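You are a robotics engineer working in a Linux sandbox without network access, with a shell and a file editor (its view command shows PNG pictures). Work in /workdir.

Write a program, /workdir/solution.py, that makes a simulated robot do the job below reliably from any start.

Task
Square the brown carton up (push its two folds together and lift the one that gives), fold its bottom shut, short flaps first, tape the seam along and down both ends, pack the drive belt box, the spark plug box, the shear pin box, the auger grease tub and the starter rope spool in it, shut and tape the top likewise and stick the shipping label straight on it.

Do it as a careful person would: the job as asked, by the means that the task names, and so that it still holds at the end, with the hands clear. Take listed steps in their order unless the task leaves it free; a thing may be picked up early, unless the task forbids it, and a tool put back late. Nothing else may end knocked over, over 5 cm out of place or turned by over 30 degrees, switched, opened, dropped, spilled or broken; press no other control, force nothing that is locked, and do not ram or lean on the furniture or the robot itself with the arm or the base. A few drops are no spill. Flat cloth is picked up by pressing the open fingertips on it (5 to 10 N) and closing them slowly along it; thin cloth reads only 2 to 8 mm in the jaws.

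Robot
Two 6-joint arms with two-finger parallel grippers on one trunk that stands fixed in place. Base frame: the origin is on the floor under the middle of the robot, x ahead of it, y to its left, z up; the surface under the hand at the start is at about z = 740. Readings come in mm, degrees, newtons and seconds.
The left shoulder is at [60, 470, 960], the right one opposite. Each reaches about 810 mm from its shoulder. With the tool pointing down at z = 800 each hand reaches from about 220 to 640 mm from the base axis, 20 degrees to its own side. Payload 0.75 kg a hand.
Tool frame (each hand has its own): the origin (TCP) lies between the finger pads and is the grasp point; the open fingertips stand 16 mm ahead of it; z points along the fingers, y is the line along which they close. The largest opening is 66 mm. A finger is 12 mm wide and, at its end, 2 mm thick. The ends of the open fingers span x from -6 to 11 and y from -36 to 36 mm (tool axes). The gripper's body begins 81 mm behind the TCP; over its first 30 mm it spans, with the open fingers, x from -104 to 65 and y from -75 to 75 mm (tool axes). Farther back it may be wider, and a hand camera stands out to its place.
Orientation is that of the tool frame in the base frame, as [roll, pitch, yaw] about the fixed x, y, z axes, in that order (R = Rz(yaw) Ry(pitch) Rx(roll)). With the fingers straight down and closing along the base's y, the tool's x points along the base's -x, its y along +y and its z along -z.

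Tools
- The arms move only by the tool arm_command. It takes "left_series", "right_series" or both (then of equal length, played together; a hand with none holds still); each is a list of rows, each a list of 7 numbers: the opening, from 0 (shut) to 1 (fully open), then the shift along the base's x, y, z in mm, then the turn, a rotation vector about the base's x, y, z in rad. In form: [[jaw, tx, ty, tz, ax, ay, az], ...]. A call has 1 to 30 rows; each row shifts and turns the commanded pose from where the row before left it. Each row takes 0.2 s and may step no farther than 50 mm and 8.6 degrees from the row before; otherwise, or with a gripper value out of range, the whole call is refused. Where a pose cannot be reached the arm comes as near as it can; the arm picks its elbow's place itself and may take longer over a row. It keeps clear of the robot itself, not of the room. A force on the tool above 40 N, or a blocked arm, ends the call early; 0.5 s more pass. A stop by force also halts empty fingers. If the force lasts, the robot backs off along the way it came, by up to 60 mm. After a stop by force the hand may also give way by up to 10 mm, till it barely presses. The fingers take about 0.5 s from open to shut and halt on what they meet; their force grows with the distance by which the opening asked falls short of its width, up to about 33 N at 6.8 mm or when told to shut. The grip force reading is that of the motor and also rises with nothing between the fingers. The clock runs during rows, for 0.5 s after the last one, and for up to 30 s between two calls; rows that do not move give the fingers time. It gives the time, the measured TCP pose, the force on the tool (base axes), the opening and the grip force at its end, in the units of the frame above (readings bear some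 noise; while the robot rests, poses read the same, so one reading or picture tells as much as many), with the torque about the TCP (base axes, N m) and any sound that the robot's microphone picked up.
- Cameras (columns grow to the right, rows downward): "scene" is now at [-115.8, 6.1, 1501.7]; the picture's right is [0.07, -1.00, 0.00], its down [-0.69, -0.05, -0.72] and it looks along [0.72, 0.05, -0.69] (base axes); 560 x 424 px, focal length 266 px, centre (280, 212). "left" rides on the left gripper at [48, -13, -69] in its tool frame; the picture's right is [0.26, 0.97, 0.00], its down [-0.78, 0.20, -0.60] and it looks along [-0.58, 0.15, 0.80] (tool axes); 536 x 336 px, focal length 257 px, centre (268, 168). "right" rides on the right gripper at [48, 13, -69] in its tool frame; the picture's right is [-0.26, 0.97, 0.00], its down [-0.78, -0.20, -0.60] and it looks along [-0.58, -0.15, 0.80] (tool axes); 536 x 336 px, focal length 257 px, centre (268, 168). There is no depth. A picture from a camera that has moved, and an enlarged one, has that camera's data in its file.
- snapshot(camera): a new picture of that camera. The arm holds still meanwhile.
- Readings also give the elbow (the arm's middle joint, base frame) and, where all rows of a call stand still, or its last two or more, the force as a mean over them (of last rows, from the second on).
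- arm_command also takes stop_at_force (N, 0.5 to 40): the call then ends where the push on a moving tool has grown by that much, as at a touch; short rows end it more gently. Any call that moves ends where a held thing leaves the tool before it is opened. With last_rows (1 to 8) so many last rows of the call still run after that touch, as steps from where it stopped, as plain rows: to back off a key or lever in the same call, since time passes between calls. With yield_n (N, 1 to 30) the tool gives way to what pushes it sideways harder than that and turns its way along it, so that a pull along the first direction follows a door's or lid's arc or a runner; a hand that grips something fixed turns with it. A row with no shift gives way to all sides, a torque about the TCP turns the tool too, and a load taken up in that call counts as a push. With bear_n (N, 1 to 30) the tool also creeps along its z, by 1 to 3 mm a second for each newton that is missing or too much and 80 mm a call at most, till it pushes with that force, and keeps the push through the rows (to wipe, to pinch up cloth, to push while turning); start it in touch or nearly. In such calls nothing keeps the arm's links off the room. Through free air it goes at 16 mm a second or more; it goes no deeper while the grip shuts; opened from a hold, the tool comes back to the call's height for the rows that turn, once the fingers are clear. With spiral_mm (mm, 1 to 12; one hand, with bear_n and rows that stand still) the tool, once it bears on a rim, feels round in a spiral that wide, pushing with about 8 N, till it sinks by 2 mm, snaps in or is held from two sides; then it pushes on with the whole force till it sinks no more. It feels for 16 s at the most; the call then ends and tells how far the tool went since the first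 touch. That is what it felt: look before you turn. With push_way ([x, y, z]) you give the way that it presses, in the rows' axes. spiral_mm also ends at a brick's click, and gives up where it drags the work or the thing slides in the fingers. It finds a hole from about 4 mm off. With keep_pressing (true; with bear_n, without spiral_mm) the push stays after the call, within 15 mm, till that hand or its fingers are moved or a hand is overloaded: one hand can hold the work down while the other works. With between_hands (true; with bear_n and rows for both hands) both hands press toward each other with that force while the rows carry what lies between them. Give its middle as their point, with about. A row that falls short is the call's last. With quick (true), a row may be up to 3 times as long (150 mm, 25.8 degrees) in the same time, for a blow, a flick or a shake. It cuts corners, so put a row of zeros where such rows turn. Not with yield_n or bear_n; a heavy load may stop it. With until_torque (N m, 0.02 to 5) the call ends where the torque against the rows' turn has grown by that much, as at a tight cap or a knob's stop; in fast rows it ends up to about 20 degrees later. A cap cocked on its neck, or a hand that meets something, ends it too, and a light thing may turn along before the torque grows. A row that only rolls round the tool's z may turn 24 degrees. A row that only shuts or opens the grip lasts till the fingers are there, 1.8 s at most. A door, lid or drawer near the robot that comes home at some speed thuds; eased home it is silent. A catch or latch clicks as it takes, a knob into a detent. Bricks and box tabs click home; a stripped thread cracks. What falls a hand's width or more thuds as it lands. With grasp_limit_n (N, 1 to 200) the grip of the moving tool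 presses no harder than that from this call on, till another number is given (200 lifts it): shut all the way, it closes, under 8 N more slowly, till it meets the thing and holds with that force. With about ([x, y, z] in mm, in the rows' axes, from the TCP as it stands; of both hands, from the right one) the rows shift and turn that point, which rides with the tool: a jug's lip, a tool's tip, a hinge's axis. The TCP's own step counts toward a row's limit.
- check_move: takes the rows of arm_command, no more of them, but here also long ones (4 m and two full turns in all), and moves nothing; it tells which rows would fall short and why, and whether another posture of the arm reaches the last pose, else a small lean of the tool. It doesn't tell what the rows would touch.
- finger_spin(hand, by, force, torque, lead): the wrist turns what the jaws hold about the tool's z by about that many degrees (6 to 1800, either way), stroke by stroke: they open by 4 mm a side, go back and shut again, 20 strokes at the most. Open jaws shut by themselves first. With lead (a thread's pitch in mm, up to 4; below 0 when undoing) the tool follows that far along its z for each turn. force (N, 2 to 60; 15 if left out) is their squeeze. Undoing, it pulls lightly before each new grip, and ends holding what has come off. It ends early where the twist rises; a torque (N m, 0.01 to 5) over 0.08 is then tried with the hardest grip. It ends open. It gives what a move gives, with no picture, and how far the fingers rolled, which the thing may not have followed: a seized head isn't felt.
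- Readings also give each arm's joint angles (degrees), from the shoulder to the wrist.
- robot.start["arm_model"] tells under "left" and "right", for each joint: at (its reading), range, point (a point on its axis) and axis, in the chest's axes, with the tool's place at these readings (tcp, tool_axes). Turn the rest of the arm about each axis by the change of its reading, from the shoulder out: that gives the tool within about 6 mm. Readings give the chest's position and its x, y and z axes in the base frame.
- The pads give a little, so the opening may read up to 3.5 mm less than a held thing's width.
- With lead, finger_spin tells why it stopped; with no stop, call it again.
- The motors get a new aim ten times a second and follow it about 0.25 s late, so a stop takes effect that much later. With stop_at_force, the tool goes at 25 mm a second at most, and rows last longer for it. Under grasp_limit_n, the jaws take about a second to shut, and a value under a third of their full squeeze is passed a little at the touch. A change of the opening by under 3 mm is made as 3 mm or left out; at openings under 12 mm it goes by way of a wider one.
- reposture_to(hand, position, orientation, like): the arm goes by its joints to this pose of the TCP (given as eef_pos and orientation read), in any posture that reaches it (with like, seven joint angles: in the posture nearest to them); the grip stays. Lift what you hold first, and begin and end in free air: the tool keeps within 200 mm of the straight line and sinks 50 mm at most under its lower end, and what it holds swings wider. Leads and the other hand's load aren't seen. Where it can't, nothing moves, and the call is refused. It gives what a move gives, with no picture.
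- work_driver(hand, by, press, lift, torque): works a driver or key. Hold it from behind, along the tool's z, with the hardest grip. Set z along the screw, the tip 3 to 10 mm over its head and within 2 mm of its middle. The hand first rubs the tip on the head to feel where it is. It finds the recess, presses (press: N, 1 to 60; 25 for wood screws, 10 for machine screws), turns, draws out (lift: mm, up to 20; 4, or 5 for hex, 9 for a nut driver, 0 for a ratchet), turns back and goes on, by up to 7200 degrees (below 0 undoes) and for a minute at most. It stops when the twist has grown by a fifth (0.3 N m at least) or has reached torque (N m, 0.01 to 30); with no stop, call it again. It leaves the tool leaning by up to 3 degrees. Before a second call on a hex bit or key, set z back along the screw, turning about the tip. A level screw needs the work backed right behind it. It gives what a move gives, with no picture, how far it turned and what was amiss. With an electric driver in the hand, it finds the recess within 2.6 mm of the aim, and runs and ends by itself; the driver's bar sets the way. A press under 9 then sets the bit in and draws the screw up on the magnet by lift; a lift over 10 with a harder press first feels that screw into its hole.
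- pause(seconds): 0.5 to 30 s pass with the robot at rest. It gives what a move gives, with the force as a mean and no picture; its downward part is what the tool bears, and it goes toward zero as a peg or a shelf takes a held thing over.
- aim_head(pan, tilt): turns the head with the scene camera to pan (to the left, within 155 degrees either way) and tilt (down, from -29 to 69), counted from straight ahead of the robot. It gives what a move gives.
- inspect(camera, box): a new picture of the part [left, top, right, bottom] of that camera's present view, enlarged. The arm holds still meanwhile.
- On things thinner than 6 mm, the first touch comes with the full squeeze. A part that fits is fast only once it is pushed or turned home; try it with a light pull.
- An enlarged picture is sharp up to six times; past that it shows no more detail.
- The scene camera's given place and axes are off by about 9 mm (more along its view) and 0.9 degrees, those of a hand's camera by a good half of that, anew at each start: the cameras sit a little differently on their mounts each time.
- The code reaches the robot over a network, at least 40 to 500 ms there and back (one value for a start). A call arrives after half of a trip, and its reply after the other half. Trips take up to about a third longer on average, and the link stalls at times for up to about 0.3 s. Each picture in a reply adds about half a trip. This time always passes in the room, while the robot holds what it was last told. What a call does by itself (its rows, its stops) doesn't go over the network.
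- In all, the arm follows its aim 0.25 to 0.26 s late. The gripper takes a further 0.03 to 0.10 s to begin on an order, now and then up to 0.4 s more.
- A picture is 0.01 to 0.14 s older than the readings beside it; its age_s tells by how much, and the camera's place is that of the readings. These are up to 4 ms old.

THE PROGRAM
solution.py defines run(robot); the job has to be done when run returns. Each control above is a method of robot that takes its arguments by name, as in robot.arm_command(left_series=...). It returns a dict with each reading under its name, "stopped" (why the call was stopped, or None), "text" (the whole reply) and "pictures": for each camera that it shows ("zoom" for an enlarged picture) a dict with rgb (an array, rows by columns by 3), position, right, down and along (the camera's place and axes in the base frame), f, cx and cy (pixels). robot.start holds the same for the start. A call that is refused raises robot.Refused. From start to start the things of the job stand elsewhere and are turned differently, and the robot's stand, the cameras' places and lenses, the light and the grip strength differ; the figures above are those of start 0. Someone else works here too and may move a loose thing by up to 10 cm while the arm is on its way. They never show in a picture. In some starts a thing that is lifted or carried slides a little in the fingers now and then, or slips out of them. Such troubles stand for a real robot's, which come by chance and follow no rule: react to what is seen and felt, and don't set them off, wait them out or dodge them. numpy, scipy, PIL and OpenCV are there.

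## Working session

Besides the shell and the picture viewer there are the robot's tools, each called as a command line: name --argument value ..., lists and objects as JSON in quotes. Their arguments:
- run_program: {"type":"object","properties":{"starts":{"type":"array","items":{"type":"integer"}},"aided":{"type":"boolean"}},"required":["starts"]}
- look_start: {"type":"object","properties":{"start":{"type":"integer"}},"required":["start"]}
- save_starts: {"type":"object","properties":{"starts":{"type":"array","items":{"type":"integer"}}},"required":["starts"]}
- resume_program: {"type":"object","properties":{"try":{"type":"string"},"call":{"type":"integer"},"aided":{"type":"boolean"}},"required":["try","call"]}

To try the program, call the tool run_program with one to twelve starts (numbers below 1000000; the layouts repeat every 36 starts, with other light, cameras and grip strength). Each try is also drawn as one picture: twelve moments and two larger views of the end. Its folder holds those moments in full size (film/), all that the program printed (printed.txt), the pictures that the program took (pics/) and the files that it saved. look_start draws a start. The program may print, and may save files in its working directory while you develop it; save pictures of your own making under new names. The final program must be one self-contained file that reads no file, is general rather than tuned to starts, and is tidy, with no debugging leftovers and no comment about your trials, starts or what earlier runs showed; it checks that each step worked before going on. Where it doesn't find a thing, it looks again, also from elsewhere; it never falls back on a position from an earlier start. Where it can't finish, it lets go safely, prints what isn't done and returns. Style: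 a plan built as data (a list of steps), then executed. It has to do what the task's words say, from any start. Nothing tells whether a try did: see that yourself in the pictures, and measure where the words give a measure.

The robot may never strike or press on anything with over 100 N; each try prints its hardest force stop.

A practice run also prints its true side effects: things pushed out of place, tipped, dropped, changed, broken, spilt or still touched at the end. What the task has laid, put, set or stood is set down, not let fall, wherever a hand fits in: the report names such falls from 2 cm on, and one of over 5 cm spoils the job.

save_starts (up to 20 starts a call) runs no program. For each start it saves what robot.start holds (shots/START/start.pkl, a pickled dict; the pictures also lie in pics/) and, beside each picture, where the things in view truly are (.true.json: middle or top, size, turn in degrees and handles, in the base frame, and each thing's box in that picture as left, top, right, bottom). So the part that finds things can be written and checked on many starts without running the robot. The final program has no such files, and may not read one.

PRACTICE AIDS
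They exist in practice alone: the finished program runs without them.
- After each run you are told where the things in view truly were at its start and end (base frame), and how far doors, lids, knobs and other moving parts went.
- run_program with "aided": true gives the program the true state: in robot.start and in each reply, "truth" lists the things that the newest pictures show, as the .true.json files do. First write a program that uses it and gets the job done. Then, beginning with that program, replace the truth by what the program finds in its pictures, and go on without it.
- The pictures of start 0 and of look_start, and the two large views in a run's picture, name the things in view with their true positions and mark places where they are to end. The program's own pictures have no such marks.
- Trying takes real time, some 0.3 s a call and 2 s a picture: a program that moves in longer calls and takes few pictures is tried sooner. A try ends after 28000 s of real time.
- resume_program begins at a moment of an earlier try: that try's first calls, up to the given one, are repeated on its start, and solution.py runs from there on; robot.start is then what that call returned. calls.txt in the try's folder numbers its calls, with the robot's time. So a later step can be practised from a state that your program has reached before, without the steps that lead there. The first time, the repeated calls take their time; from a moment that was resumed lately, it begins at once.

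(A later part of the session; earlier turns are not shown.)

```bash
cd /workdir; ls; ls s2 src; cat s2/a_kin.py
```

```text
b.sh
cal0.py
cal1.py
cal2.py
cal3.py
cal4.py
dbg.py
fr.py
jh.py
lay.py
mock.py
mont.py
old
ortho.py
pics
runs
s2
scan2.py
scan3.py
scan4.py
scan5.py
scan6.py
scan7.py
scan_tape.py
shots
show.sh
showm.sh
solution.py
src
st.py
st2.py
start0
v
s2:
a_kin.py
b_rig.py

src:
c1.py
dev.py
e1.py
e10.py
e11.py
e12.py
e13.py
e14.py
e15.py
e16.py
e17.py
e18.py
e19.py
e2.py
e20.py
e21.py
e22.py
e23.py
e24.py
e25.py
e26.py
e27.py
e28.py
e29.py
e3.py
e4.py
e5.py
e6.py
e7.py
e8.py
e9.py
gun.py
kin.py
rig.py
sight.py
x0.py
xbody.py
"""Sets up a flat carton, tapes its bottom, packs it, tapes its top and labels it, with two arms."""

import itertools

import cv2
import numpy as np
from scipy.optimize import least_squares
from scipy.spatial import cKDTree
from scipy.spatial.transform import Rotation

X, Y, Z = np.eye(3)
HANDS = ('left', 'right')
TABLE = 740.0
TIP = 16.0
OPENING = 66.0


class Stuck(Exception):
    """A step cannot be done or did not work."""


# ---------------------------------------------------------------- geometry

def vec(*v):
    return np.array(v, float)


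def length(v):
    return np.linalg.norm(v, axis=-1)


def unit(v):
    return np.asarray(v, float) / length(v)


def cos(degrees):
    return np.cos(np.radians(degrees))


def sin(degrees):
    return np.sin(np.radians(degrees))


def rotvec(R):
    return Rotation.from_matrix(R).as_rotvec()


def from_rotvec(v):
    return Rotation.from_rotvec(v).as_matrix()


def turn(axis, degrees):
    return from_rotvec(unit(axis) * np.radians(degrees))


def heading(degrees):
    return vec(cos(degrees), sin(degrees), 0)


def azimuth(v):
    return np.degrees(np.arctan2(v[..., 1], v[..., 0]))


def wrap(a, period=360.0):
    return (a + period / 2) % period - period / 2


def axes(z, y):
    """Tool orientation with the fingers along z, closing (as nearly as can be) along y."""
    z = unit(z)
    y = unit(y - z * (y @ z))
    return np.column_stack([np.cross(y, z), y, z])


def leaning(way, degrees):
    """The direction that points down and, by so many degrees, along a level way."""
    return way * sin(degrees) - Z * cos(degrees)


class Pose:
    """A rigid placement, or a run of them: position p (mm) and orientation R."""

    def __init__(self, p, R=np.eye(3)):
        self.p, self.R = np.array(p, float), np.array(R, float)

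    def __matmul__(self, other):
        if isinstance(other, Pose):
            return Pose(self @ other.p, self.R @ other.R)
        return self.p + np.asarray(other, float) @ self.R.T

    def __getitem__(self, i):
        return Pose(self.p[i], self.R[i])

    @property
    def yaw(self):
        return azimuth(self.R[:, 0])

    def inv(self):
        return Pose(-self.R.T @ self.p, self.R.T)

    def shifted(self, d):
        return Pose(self.p + d, self.R)

    def turned(self, axis, degrees, about=None):
        about = self.p if about is None else about
        Q = turn(axis, degrees)
        return Pose(about + Q @ (self.p - about), Q @ self.R)

    def toward(self, other, t):
        t = np.asarray(t, float)[..., None]
        return Pose(self.p + t * (other.p - self.p), from_rotvec(t * rotvec(other.R @ self.R.T)) @ self.R)

    def gap(self, other):
        """Millimetres and degrees to another pose."""
        cosine = (np.sum(self.R * other.R) - 1) / 2
        return length(other.p - self.p), np.degrees(np.arccos(np.clip(cosine, -1, 1)))

    def backed(self, distance):
        return self.shifted(-distance * self.R[:, 2])


def level(x, y, z, yaw):
    return Pose([x, y, z], turn(Z, yaw))


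def tip_pose(point, R):
    """Tool pose that puts the middle of the fingertips at a point."""
    return Pose(point, R).backed(TIP)


def subdivide(paths, step, turn_step):
    """Runs of poses, a small step apart, that take the hands through their waypoints together."""
    runs = {h: [p[0].toward(p[0], [0])] for h, p in paths.items()}
    for i in range(1, max(map(len, paths.values()))):
        legs = {h: (p[min(i, len(p)) - 1], p[min(i, len(p) - 1)]) for h, p in paths.items()}
        n = max(1, int(np.ceil(max(max(vec(*a.gap(b)) / [step, turn_step]) for a, b in legs.values()) - 1e-3)))
        for h, (a, b) in legs.items():
            runs[h].append(a.toward(b, np.arange(1, n + 1) / n))
    return {h: Pose(np.concatenate([r.p for r in run]), np.concatenate([r.R for r in run])) for h, run in runs.items()}


# ---------------------------------------------------------------- arm kinematics

SHOULDER = {'left': vec(60, 470, 960), 'right': vec(60, -470, 960)}
MIRROR = {'left': vec(-1, 1, 1, -1, 1, -1), 'right': np.ones(6)}
UPPER, UPPER_LEAN, FORE, HAND = 305.85, 11.227, 300.0, 199.7
JOINT_LOW = vec(-175, -104, UPPER_LEAN + 6, -175, -105, -175)
JOINT_HIGH = vec(175, 70, 178, 175, 126, 175)
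WRIST_TO_TOOL = np.array([[0, 0, 1.0], [0, 1, 0], [-1, 0, 0]])


def about_axis(i, degrees):
    j, k = (i + 1) % 3, (i + 2) % 3
    R = np.zeros(np.shape(degrees) + (3, 3))
    R[..., i, i] = 1
    R[..., j, j] = R[..., k, k] = cos(degrees)
    R[..., k, j], R[..., j, k] = sin(degrees), -sin(degrees)
    return R


def limbs(hand, joints):
    """Tool pose, elbow and wrist for six joint angles, or for a run of them."""
    q = (joints * MIRROR[hand]).T
    waist = about_axis(2, q[0])
    elbow = SHOULDER[hand] + (waist @ about_axis(1, q[1] + UPPER_LEAN))[..., 2] * UPPER
    fore = waist @ about_axis(1, q[1] + q[2] - 90)
    wrist = elbow + fore[..., 0] * FORE
    R = fore @ about_axis(0, q[3]) @ about_axis(1, q[4]) @ about_axis(0, q[5]) @ WRIST_TO_TOOL
    return Pose(wrist + HAND * R[..., 2], R), elbow, wrist


def forward(hand, joints):
    return limbs(hand, joints)[0]


def inverse(hand, pose, bend):
    """Elbow-up joint angles with the wrist bent one way (1) or the other (-1); the arm stretches where it is too short."""
    w = pose.p - HAND * pose.R[..., 2] - SHOULDER[hand]
    d = length(w)

    def corner(a, b, opposite):
        return np.degrees(np.arccos(np.clip((a * a + b * b - opposite * opposite) / (2 * a * b), -1, 1)))

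    q0 = azimuth(w)
    q1 = np.degrees(np.arccos(w[..., 2] / d)) - corner(UPPER, d, FORE) - UPPER_LEAN
    q2 = 180 - corner(UPPER, FORE, d) + UPPER_LEAN
    M = about_axis(1, 90 - q1 - q2) @ about_axis(2, -q0) @ pose.R @ WRIST_TO_TOOL.T
    q3 = np.arctan2(bend * M[..., 1, 0], -bend * M[..., 2, 0])
    q4 = bend * np.arccos(np.clip(M[..., 0, 0], -1, 1))
    q5 = np.arctan2(bend * M[..., 0, 1], bend * M[..., 0, 2])
    return np.stack([q0, q1, q2, *np.degrees([q3, q4, q5])], -1) * MIRROR[hand]


def follow(hand, run, bend):
    """Joint angles along a run of poses, without jumps of a whole turn."""
    return np.degrees(np.unwrap(np.radians(inverse(hand, run, bend)), axis=0))


def slack(q):
    """Degrees left to the nearest joint limit or to the outstretched elbow."""
    return min((q - JOINT_LOW).min(), (JOINT_HIGH - q).min())


def radial(hand, point):
    """The level direction from a shoulder to a point."""
    return heading(azimuth(point - SHOULDER[hand]))


# ---------------------------------------------------------------- keeping clear

def grid(*values):
    return np.array(list(itertools.product(*values)), float)


# The gripper behind the fingers as balls (x, y, z, radius) in the tool's axes.
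GRIPPER = np.vstack([grid((-18, 18), (-40, -15, 15, 40), (-91, -101), [10]),
                     grid((-12, 12), (-65, 65), (-91, -101), [10]),
                     grid((-94, -70, -45), (-12, 12), (-93, -105), [10]),
                     [[50, 0, -82, 16], [0, 0, -135, 33], [0, 0, -170, 36], [0, 0, -200, 40]]])
FINGER = grid((4, 18, 32, 46, 60, 75), (-1, 1), (-1, 1))


def placed(run, balls):
    """Balls given in the tool's axes, at each pose of a run."""
    middles = run.p[..., None, :] + balls[:, :3] @ np.swapaxes(run.R, -1, -2)
    return np.concatenate([middles, np.broadcast_to(balls[:, 3:], (*middles.shape[:-1], 1))], -1)


def arm_balls(hand, joints, width):
    """Balls that cover the fingers and the rest of an arm, at each posture of a run."""
    run, elbow, wrist = limbs(hand, np.atleast_2d(joints))
    back, across, side = FINGER.T
    fingers = np.c_[across * (3 + 0.42 * np.minimum(back, 60)), side * (width / 2 + 0.445 * np.minimum(back, 70) - 1),
                    TIP - back, np.full(len(back), 3)]
    links = np.stack([elbow + t * (wrist - elbow) for t in np.arange(0, 1, 0.14)], 1)
    links = np.concatenate([links, np.full((*links.shape[:2], 1), 34)], -1)
    return placed(run, fingers), np.concatenate([placed(run, GRIPPER), links], 1)


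class Block:
    """A box-shaped obstacle."""

    def __init__(self, pose, size):
        self.pose, self.half = pose, vec(*size) / 2

    def distance(self, points):
        d = np.abs((points - self.pose.p) @ self.pose.R) - self.half
        return length(np.maximum(d, 0)) + np.minimum(d.max(-1), 0)


def clearance(balls, blocks):
    """For each posture of a run, the least room between its balls and some blocks."""
    room = np.full(len(balls), 999.0)
    for block in blocks:
        room = np.minimum(room, (block.distance(balls[..., :3]) - balls[..., 3]).min(1))
    return room


def between(balls, others):
    """For each posture of a run, the least room between the balls of two arms."""
    apart = length(balls[:, :, None, :3] - others[:, None, :, :3])
    return (apart - balls[:, :, None, 3] - others[:, None, :, 3]).min((1, 2))


BENCH = Block(Pose([400, 0, TABLE - 100]), (2000, 3000, 200))
STAND = Block(Pose([-93, 0, 740]), (600, 1600, 204))
SHOULDERS = [Block(Pose(s - 70 * Z), (130, 130, 240)) for s in SHOULDER.values()]
```

```bash
cd /workdir; cat s2/b_rig.py; cat src/sight.py
```

```text
# ---------------------------------------------------------------- moving the arms

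FRICTION = vec(0.17, 0.93, 0.38, 0.2, 0.22, 0.15)  # degrees by which each joint trails its command
COMPLIANCE = vec(0.3, 0.25, 0.22, 0.5, 0.3, 2.0)  # degrees for each newton metre
HOME = vec(5, -15, 110, 0, 80, 0)
NO_FORCE = np.zeros(3)


def give(hand, q, force):
    """Degrees by which each joint has to be told to go beyond its place for the tool to push with a force."""
    moves = (forward(hand, q + 0.01 * np.eye(6)).p - forward(hand, q).p) / 0.01
    return COMPLIANCE * np.degrees(moves @ force) / 1000


def joint_track(hand, postures):
    """Postures a row apart that go by the joints through the given ones."""
    track = [postures[0]]
    for a, b in zip(postures, postures[1:]):
        run = forward(hand, np.linspace(a, b, 9))
        shift, spin = np.max([run[i].gap(run[i + 1]) for i in range(8)], axis=0) * 8
        track += list(np.linspace(a, b, 2 + int(max(shift / 40, spin / 7.5, np.abs(b - a).max() / 10)))[1:])
    return np.array(track)


class Arm:
    """What is known of one arm and its hand."""

    def __init__(self):
        self.offset = np.zeros(6)  # true joint angles less the readings
        self.mount = np.zeros(6)  # true place of the hand camera against the given one
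        self.aim = None  # the posture that it was last sent to, while it presses on something
        self.lag, self.strain = np.zeros(6), np.zeros(6)
        self.opening = OPENING
        self.load = 0.0
        self.held = np.zeros((0, 4))  # balls around what it holds, in the tool's axes


class Rig:
    """The two arms. Goals are true poses; joint offsets, friction and softness are made up for in the rows."""

    def __init__(self, robot):
        self.robot = robot
        self.reply = dict(robot.start)
        self.arms = {h: Arm() for h in HANDS}
        self.sounds = []

    def call(self, name, **arguments):
        try:
            reply = getattr(self.robot, name)(**arguments)
        except self.robot.Refused as refusal:
            raise Stuck(f'{name} was refused: {refusal}') from None
        self.reply.update(reply)
        self.sounds.append(str(reply.get('heard') or ''))
        return reply

    def read_joints(self, hand):
        """The motors' angles, refined by the finer reading of the tool's pose."""
        q = np.delete(self.reply[hand + '_joint angles'], 2)
        R = Rotation.from_euler('xyz', self.reply[hand + '_orientation'], degrees=True).as_matrix()
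        finer = wrap(inverse(hand, Pose(self.reply[hand + '_eef_pos'], R), np.sign(q[4]) or 1) - q)
        return q + finer if np.abs(finer).max() < 1 else q

    def joints(self, hand):
        return self.read_joints(hand) + self.arms[hand].offset

    def pose(self, hand):
        return forward(hand, self.joints(hand))

    def tip(self, hand):
        return self.pose(hand) @ (TIP * Z)

    def width(self, hand):
        return self.reply[hand + '_width']

    def aim(self, hand):
        return self.joints(hand) if self.arms[hand].aim is None else self.arms[hand].aim

    def goal(self, hand):
        """Where the hand is, or is meant to be while it presses."""
        return forward(hand, self.aim(hand))

    def commands(self, hand, track, push):
        """Poses to command along a track of true postures, building up a push (N) over the first rows."""
        arm = self.arms[hand]
        lag, strain, out = arm.lag, arm.strain, [track[0] + arm.strain + arm.lag]
        for i in range(1, len(track)):
            change = (give(hand, track[i], push + arm.load * Z) - strain) / max(1, min(4, len(track)) - i)
            strain = strain + change
            lag = np.clip(lag + 6 * (track[i] - track[i - 1] + change), -FRICTION, FRICTION)
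            out.append(track[i] + strain + lag)
        arm.lag, arm.strain = lag, strain
        run = forward(hand, np.array(out) - arm.offset)
        return [run[i] for i in range(len(out))]

    def drive(self, tracks, push):
        """Plays tracks of postures together; a stop or a row that falls short raises Stuck."""
        runs = subdivide({h: self.commands(h, t, push.get(h, NO_FORCE)) for h, t in tracks.items()}, 49, 8.5)
        rows = {h + '_series': np.c_[np.full(len(run.p) - 1, self.arms[h].opening / OPENING), np.diff(run.p, axis=0),
                                     rotvec(run.R[1:] @ run.R[:-1].transpose(0, 2, 1))].tolist() for h, run in runs.items()}
        for h, track in tracks.items():
            self.arms[h].aim = track[-1] if h in push else None
        for i in range(0, len(next(iter(rows.values()))), 30):
            reply = self.call('arm_command', **{name: series[i:i + 30] for name, series in rows.items()})
            if reply['stopped'] or 'fell short' in reply['text']:
                for h in tracks:
                    self.arms[h].aim, self.arms[h].lag, self.arms[h].strain = None, np.zeros(6), np.zeros(6)
                raise Stuck(f'a move ended early: {reply["stopped"] or "a row fell short"}')

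    def move(self, paths, step=25.0, push=None, jaws=None, rest=0):
        """Moves hands along straight lines through waypoints; push gives the force of each hand that is in touch."""
        paths, push, jaws = {h: p if isinstance(p, list) else [p] for h, p in paths.items()}, push or {}, jaws or {}
        for h in (*push, *jaws):
            paths.setdefault(h, [self.goal(h)])
        tracks = {}
        for h, run in subdivide({h: [self.goal(h)] + p for h, p in paths.items()}, step, min(6.5, step / 2)).items():
            track = follow(h, run, np.sign(self.aim(h)[4]))
            track += 360 * np.round((self.aim(h) - track[0]) / 360)
            if slack(track) < min(-5, slack(track[0]) - 1):
                raise Stuck(f'the {h} hand cannot reach {np.round(run.p[-1])}')
            tracks[h] = np.vstack([track] + [track[-1]] * rest)
        for h, opening in jaws.items():
            self.arms[h].opening = opening
        self.drive(tracks, push)

    def press(self, push, rest=3):
        self.move({}, push=push, rest=rest)

    def grip(self, jaws):
        self.move({}, jaws=jaws, rest=3)

    def settle(self, goals, within=2.0):
        """Corrects free hands until they are within some millimetres of their goals."""
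        for _ in range(3):
            off = {h: g for h, g in goals.items() if max(self.pose(h).gap(g)) > within}
            if off:
                self.move(off)

    def balls(self, hand, track, opening=None):
        """Balls around the fingers with what they hold, and around the rest of the arm."""
        arm = self.arms[hand]
        fingers, body = arm_balls(hand, track, arm.opening if opening is None else opening)
        return np.concatenate([fingers, placed(forward(hand, np.atleast_2d(track)), arm.held)], 1), body

    def all_balls(self, hand, track):
        return np.concatenate(self.balls(hand, track), 1)

    def room(self, hand, track, blocks):
        """For each posture of a track, the room to the blocks and to the other arm where it is now."""
        other = HANDS[1 - HANDS.index(hand)]
        balls = self.all_balls(hand, track)
        own_side = [SHOULDERS[HANDS.index(hand)]]
        return np.min([clearance(balls, blocks), clearance(balls[:, :-8 or None], own_side),
                       between(balls, self.all_balls(other, self.joints(other)))], axis=0)

    def travel(self, hand, q, blocks, opening=None):
        """Takes a hand through free air to a posture, by its joints, over whatever is in the way."""
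        now = self.joints(hand)
        if np.abs(now - q).max() < 2 and opening is None:
            return
        if opening is not None:
            self.arms[hand].opening = opening

        def raised(posture, degrees):
            return posture - degrees * np.eye(6)[1]

        def drawn_in(posture, lift):
            return np.r_[raised(HOME, lift)[:3], posture[3:]]

        detours = [[]] + [[raised(now, a), raised(q, b)] for a, b in ((8, 0), (0, 8), (8, 8), (18, 18), (30, 30))]
        detours += [[raised(now, a), drawn_in(now, b), drawn_in(q, b), raised(q, a)] for a, b in ((0, 0), (12, 12), (25, 25))]
        best = None
        for detour in detours:
            track = joint_track(hand, [now, *detour, q])
            room = self.room(hand, track, blocks)
            spare = (room - np.minimum(30, np.minimum(*(r - 3 + 2.0 * np.arange(len(room))[::s] for r, s in ((room[0], 1), (room[-1], -1)))))).min()
            if best is None or spare > best[0]:
                best = spare, track, room
            if spare >= 0:
                break
        _, track, room = best
        if room.min() < min(5, room[0] - 5, room[-1] - 5):
            raise Stuck(f'the {hand} hand has no free way')
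        if now[4] * q[4] < 0 or np.abs(track[:, 4]).min() < 6:
            bent = np.abs(track[:, 4]) > 14
            bent[[0, -1]] = True
            before = max(i for i in np.flatnonzero(bent) if i == 0 or track[i, 4] * q[4] < 0)
            after = before + 1 + int(np.argmax(bent[before + 1:]))
            if before:
                self.drive({hand: track[:before + 1]}, {})
            self.reposture(hand, track[after])
            track = joint_track(hand, [self.joints(hand), *track[after:]])
        self.drive({hand: track}, {})

    def reposture(self, hand, q):
        """Swings the wrist through its straight position, which rows cannot do."""
        arm, now = self.arms[hand], self.joints(hand)
        pose = forward(hand, q - arm.offset)
        self.call('reposture_to', hand=hand, position=pose.p.tolist(), like=np.insert(q - arm.offset, 2, 0).tolist(),
                  orientation=Rotation.from_matrix(pose.R).as_euler('xyz', degrees=True).tolist())
        arm.aim, arm.lag, arm.strain = None, FRICTION * np.sign(q - now), np.zeros(6)

    def choose(self, options, blocks, touched=(), opening=OPENING, either_way=True, enough=12.0):
        """Picks, among (cost, {hand: waypoints}), the paths and postures with the best margins for their cost.

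        The fingers may meet the touched blocks and the bench. Gives (margin, {hand: waypoints}, {hand: first posture}).
        """
        best = np.inf, -np.inf, None, None
        for cost, paths in sorted(options, key=lambda option: option[0]):
            if cost - enough >= best[0]:
                break
            ways = {h: list(self.ways(h, run, blocks, touched, opening, either_way))
                    for h, run in subdivide(paths, 30, 12).items()}
            for combination in itertools.product(*ways.values()):
                margin = min(enough, *(way[0] for way in combination))
                effort = cost + sum(way[1] for way in combination)
                if len(paths) == 2 and effort - margin < best[0]:
                    margin = min(margin, between(*(way[4] for way in combination)).min() - 4)
                if effort - margin + 100 * (margin < 0) < best[0]:
                    best = (effort - margin + 100 * (margin < 0), margin,
                            {h: [Pose(p.p, p.R * way[2]) for p in paths[h]] for h, way in zip(paths, combination)},
                            {h: way[3] for h, way in zip(paths, combination)})
        return best[1:]

    def ways(self, hand, run, blocks, touched, opening, either_way):
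        """The ways to follow a run of poses: (margin, effort, signs of the tool's axes, first posture, balls)."""
        for signs in (vec(1, 1, 1), vec(-1, -1, 1))[:1 + either_way]:
            for bend in (1, -1):
                track = follow(hand, Pose(run.p, run.R * signs), bend)
                read = track - self.arms[hand].offset
                margin = min(slack(read) - 1, slack(track) + 2, (bend * read[:, 4]).min() - 12)
                if margin < -3:
                    continue
                fingers, body = self.balls(hand, track, opening)
                margin = min(margin, clearance(fingers, blocks).min(), clearance(body, [BENCH, *blocks, *touched]).min(),
                             clearance(body[:, :-8], [SHOULDERS[HANDS.index(hand)]]).min())
                effort = 0.005 * np.abs(track[0] - HOME).sum() + (bend < 0)
                yield margin, effort, signs, track[0], np.concatenate([fingers, body], 1)


# ---------------------------------------------------------------- pictures

class View:
    """A picture with the place of its camera (columns of R: right, down, along)."""

    def __init__(self, picture, place=None):
        self.rgb = np.asarray(picture['rgb'])
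        self.f, self.middle = picture['f'], vec(picture['cx'], picture['cy']) - 0.5
        given = np.column_stack([picture['right'], picture['down'], picture['along']])
        self.given = Pose(picture['position'], Rotation.from_matrix(given).as_matrix())
        self.place = place or self.given

    def pixels(self, points):
        d = (np.asarray(points, float) - self.place.p) @ self.place.R
        return self.middle + self.f * d[..., :2] / np.maximum(d[..., 2:], 1e-3)

    def rays(self, pixels):
        """Directions, in the camera's axes, through pixels."""
        flat = (np.asarray(pixels, float) - self.middle) / self.f
        return np.concatenate([flat, np.ones_like(flat[..., :1])], -1)

    def holds(self, pixels, margin=2):
        return np.all((pixels > margin) & (pixels < vec(*self.rgb.shape[1::-1]) - 1 - margin), -1)


def on_level(place, rays, z=TABLE):
    """Where rays from a camera meet a level plane."""
    d = rays @ place.R.T
    return place.p + d * ((z - place.p[2]) / np.minimum(d[..., 2:], -1e-3))


def sample(image, pixels):
    pixels = np.asarray(pixels, np.float32)
    return cv2.remap(image, pixels[..., 0], pixels[..., 1], cv2.INTER_LINEAR)


def blur(image, sigma):
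    return cv2.GaussianBlur(image, (0, 0), sigma)


def disc(radius):
    return cv2.getStructuringElement(cv2.MORPH_ELLIPSE, (2 * radius + 1, 2 * radius + 1))


def grown(mask, radius):
    return (cv2.dilate if radius > 0 else cv2.erode)(mask.astype(np.uint8), disc(abs(radius))) > 0


def tones(rgb):
    """Log brightness, red against green and green against blue."""
    r, g, b = np.moveaxis(np.log(rgb.astype(np.float32) + 8), -1, 0)
    return np.stack([(r + g + b) / 3, r - g, g - b], -1)


# The bench as seen from above, a millimetre to the pixel: rows run along x, columns along y.
CORNER, CHART = vec(140, -760), (660, 1520)


def chart_points(z=TABLE):
    x, y = np.indices(CHART)
    return np.stack([x + CORNER[0], y + CORNER[1], np.full(CHART, z)], -1)


def from_above(views, z=TABLE):
    """The views laid out on a level plane, and where any of them shows it."""
    points = chart_points(z)
    chart, seen = np.zeros((*CHART, 3), np.uint8), np.zeros(CHART, bool)
    for view in views:
        pixels = view.pixels(points)
        inside = view.holds(pixels) & ~seen
        chart[inside] = sample(view.rgb, pixels)[inside]
        seen |= inside
    return chart, seen


def bare_wood(chart, seen, likely):
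    """Where the chart shows the bench top itself."""
    tone = blur(tones(chart), 1.5)
    tone -= np.median(tone[seen & likely], axis=0)
    wood = seen & (np.abs(tone[..., 0] + 0.05) < 0.33) & (np.abs(tone[..., 1]) < 0.06) & (np.abs(tone[..., 2]) < 0.16)
    return grown(grown(grown(grown(wood, 6), -6) & seen, -9), 5)


def grain(chart, wood):
    """The fine pattern of the wood, free of light and shade; zero elsewhere."""
    light, weight = tones(chart)[..., 0] * wood, wood.astype(np.float32)
    fine, coarse = (blur(light, s) / (blur(weight, s) + 1e-6) for s in (1.3, 6))
    return np.tanh((fine - coarse) / 0.04) * wood


def swing_to_match(view, own, own_wood, pattern, reach):
    """Turns a camera by up to so many degrees, so that the grain it shows lies best on the bench's pattern."""
    cells = np.argwhere(own_wood & (np.abs(own) > 0.25))
    cells = cells[np.random.default_rng(0).permutation(len(cells))[:1500]]
    rays = ((np.c_[cells + CORNER, np.full(len(cells), TABLE)] - view.place.p) @ view.place.R).astype(np.float32)
    marks, target, best = own[tuple(cells.T)], blur(pattern, 1.5), (0.0, view.place)
    across = np.arange(-reach, reach + 0.1, 0.6)
    for roll in np.arange(-reach, reach + 0.1, 1.2):
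        spins = np.radians([[a, b, roll] for a in across for b in across])
        turns = (view.place.R @ from_rotvec(spins)).astype(np.float32)
        d = rays @ turns.transpose(0, 2, 1)
        hits = d[..., :2] * (np.float32(TABLE - view.place.p[2]) / d[..., 2:]) + (view.place.p[:2] - CORNER).astype(np.float32)
        scores = sample(target, hits[..., ::-1]) @ marks
        if scores.max() > best[0]:
            best = scores.max(), Pose(view.place.p, view.place.R @ from_rotvec(spins[scores.argmax()]))
    return best[1]


def patch_matches(own, own_wood, pattern, wood, reach, half=20):
    """Rows (x, y in the view's chart, x, y on the bench, 2 x 2 weight) for patches of grain found in both."""
    rows, edge = [], half + reach
    filled = cv2.blur((own_wood & wood).astype(np.float32), (2 * half + 1, 2 * half + 1))
    for i in range(edge, CHART[0] - edge, half):
        for j in range(edge, CHART[1] - edge, half):
            if filled[i, j] < 0.7:
                continue
            fit = cv2.matchTemplate(pattern[i - edge:i + edge + 1, j - edge:j + edge + 1],
                                    own[i - half:i + half + 1, j - half:j + half + 1], cv2.TM_CCOEFF_NORMED)
            a, b = np.unravel_index(fit.argmax(), fit.shape)
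            if fit[a, b] < 0.6 or not (0 < a < 2 * reach and 0 < b < 2 * reach):
                continue
            c = fit[a - 1:a + 2, b - 1:b + 2].astype(float)
            twist = (c[0, 2] + c[2, 0] - c[0, 0] - c[2, 2]) / 4
            bend, ways = np.linalg.eigh([[2 * c[1, 1] - c[0, 1] - c[2, 1], twist], [twist, 2 * c[1, 1] - c[1, 0] - c[1, 2]]])
            slope = vec(c[2, 1] - c[0, 1], c[1, 2] - c[1, 0]) / 2
            nudge = np.clip(ways @ (ways.T @ slope / np.maximum(bend, 0.01)), -1, 1)
            weight = (ways * np.sqrt(np.maximum(bend - 0.008, 0) / (1.05 - fit[a, b]))).T
            here = CORNER + [i, j]
            rows.append([*here, *(here + [a - reach, b - reach] + nudge), *weight.ravel()])
    return np.array(rows).reshape(-1, 8)


def nudged(place, change):
    """A camera's place after a small shift (mm) and turn (degrees) in its own axes."""
    return place @ Pose(change[:3], from_rotvec(np.radians(change[3:])))


def register(view, pattern, wood, reach):
    """Ties a hand camera's picture to the bench's grain: its rays, the points that they meet, and their weights."""
    def own_chart():
        chart, seen = from_above([view])
        seen &= np.linalg.norm(chart_points() - view.place.p, axis=-1) < 2.0 * (view.place.p[2] - TABLE)
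        lit = seen & wood & (chart.max(-1) > 90)
        own_wood = bare_wood(chart, seen, lit) if lit.sum() > 5000 else np.zeros(CHART, bool)
        return grain(chart, own_wood), own_wood

    own, own_wood = own_chart()
    if own_wood.sum() < 8000:
        return None
    view.place = swing_to_match(view, own, own_wood, pattern, reach)
    for search in (9, 4):
        rows = patch_matches(*own_chart(), pattern, wood, search)
        if len(rows) < 15:
            return None
        rays = view.rays(view.pixels(np.c_[rows[:, :2], np.full(len(rows), TABLE)]))
        points, weights = np.c_[rows[:, 2:4], np.full(len(rows), TABLE)], rows[:, 4:].reshape(-1, 2, 2)

        def misses(change):
            return np.einsum('nij,nj->ni', weights, (on_level(nudged(view.place, change), rays) - points)[:, :2])

        change = least_squares(lambda c: np.r_[misses(c).ravel(), c / 30], np.zeros(6), loss='cauchy', f_scale=0.5).x
        good = np.linalg.norm(misses(change), axis=1) < 1.0
        view.place = nudged(view.place, change)
    return (rays[good], points[good], weights[good]) if good.sum() >= max(15, 0.6 * len(good)) else None
```

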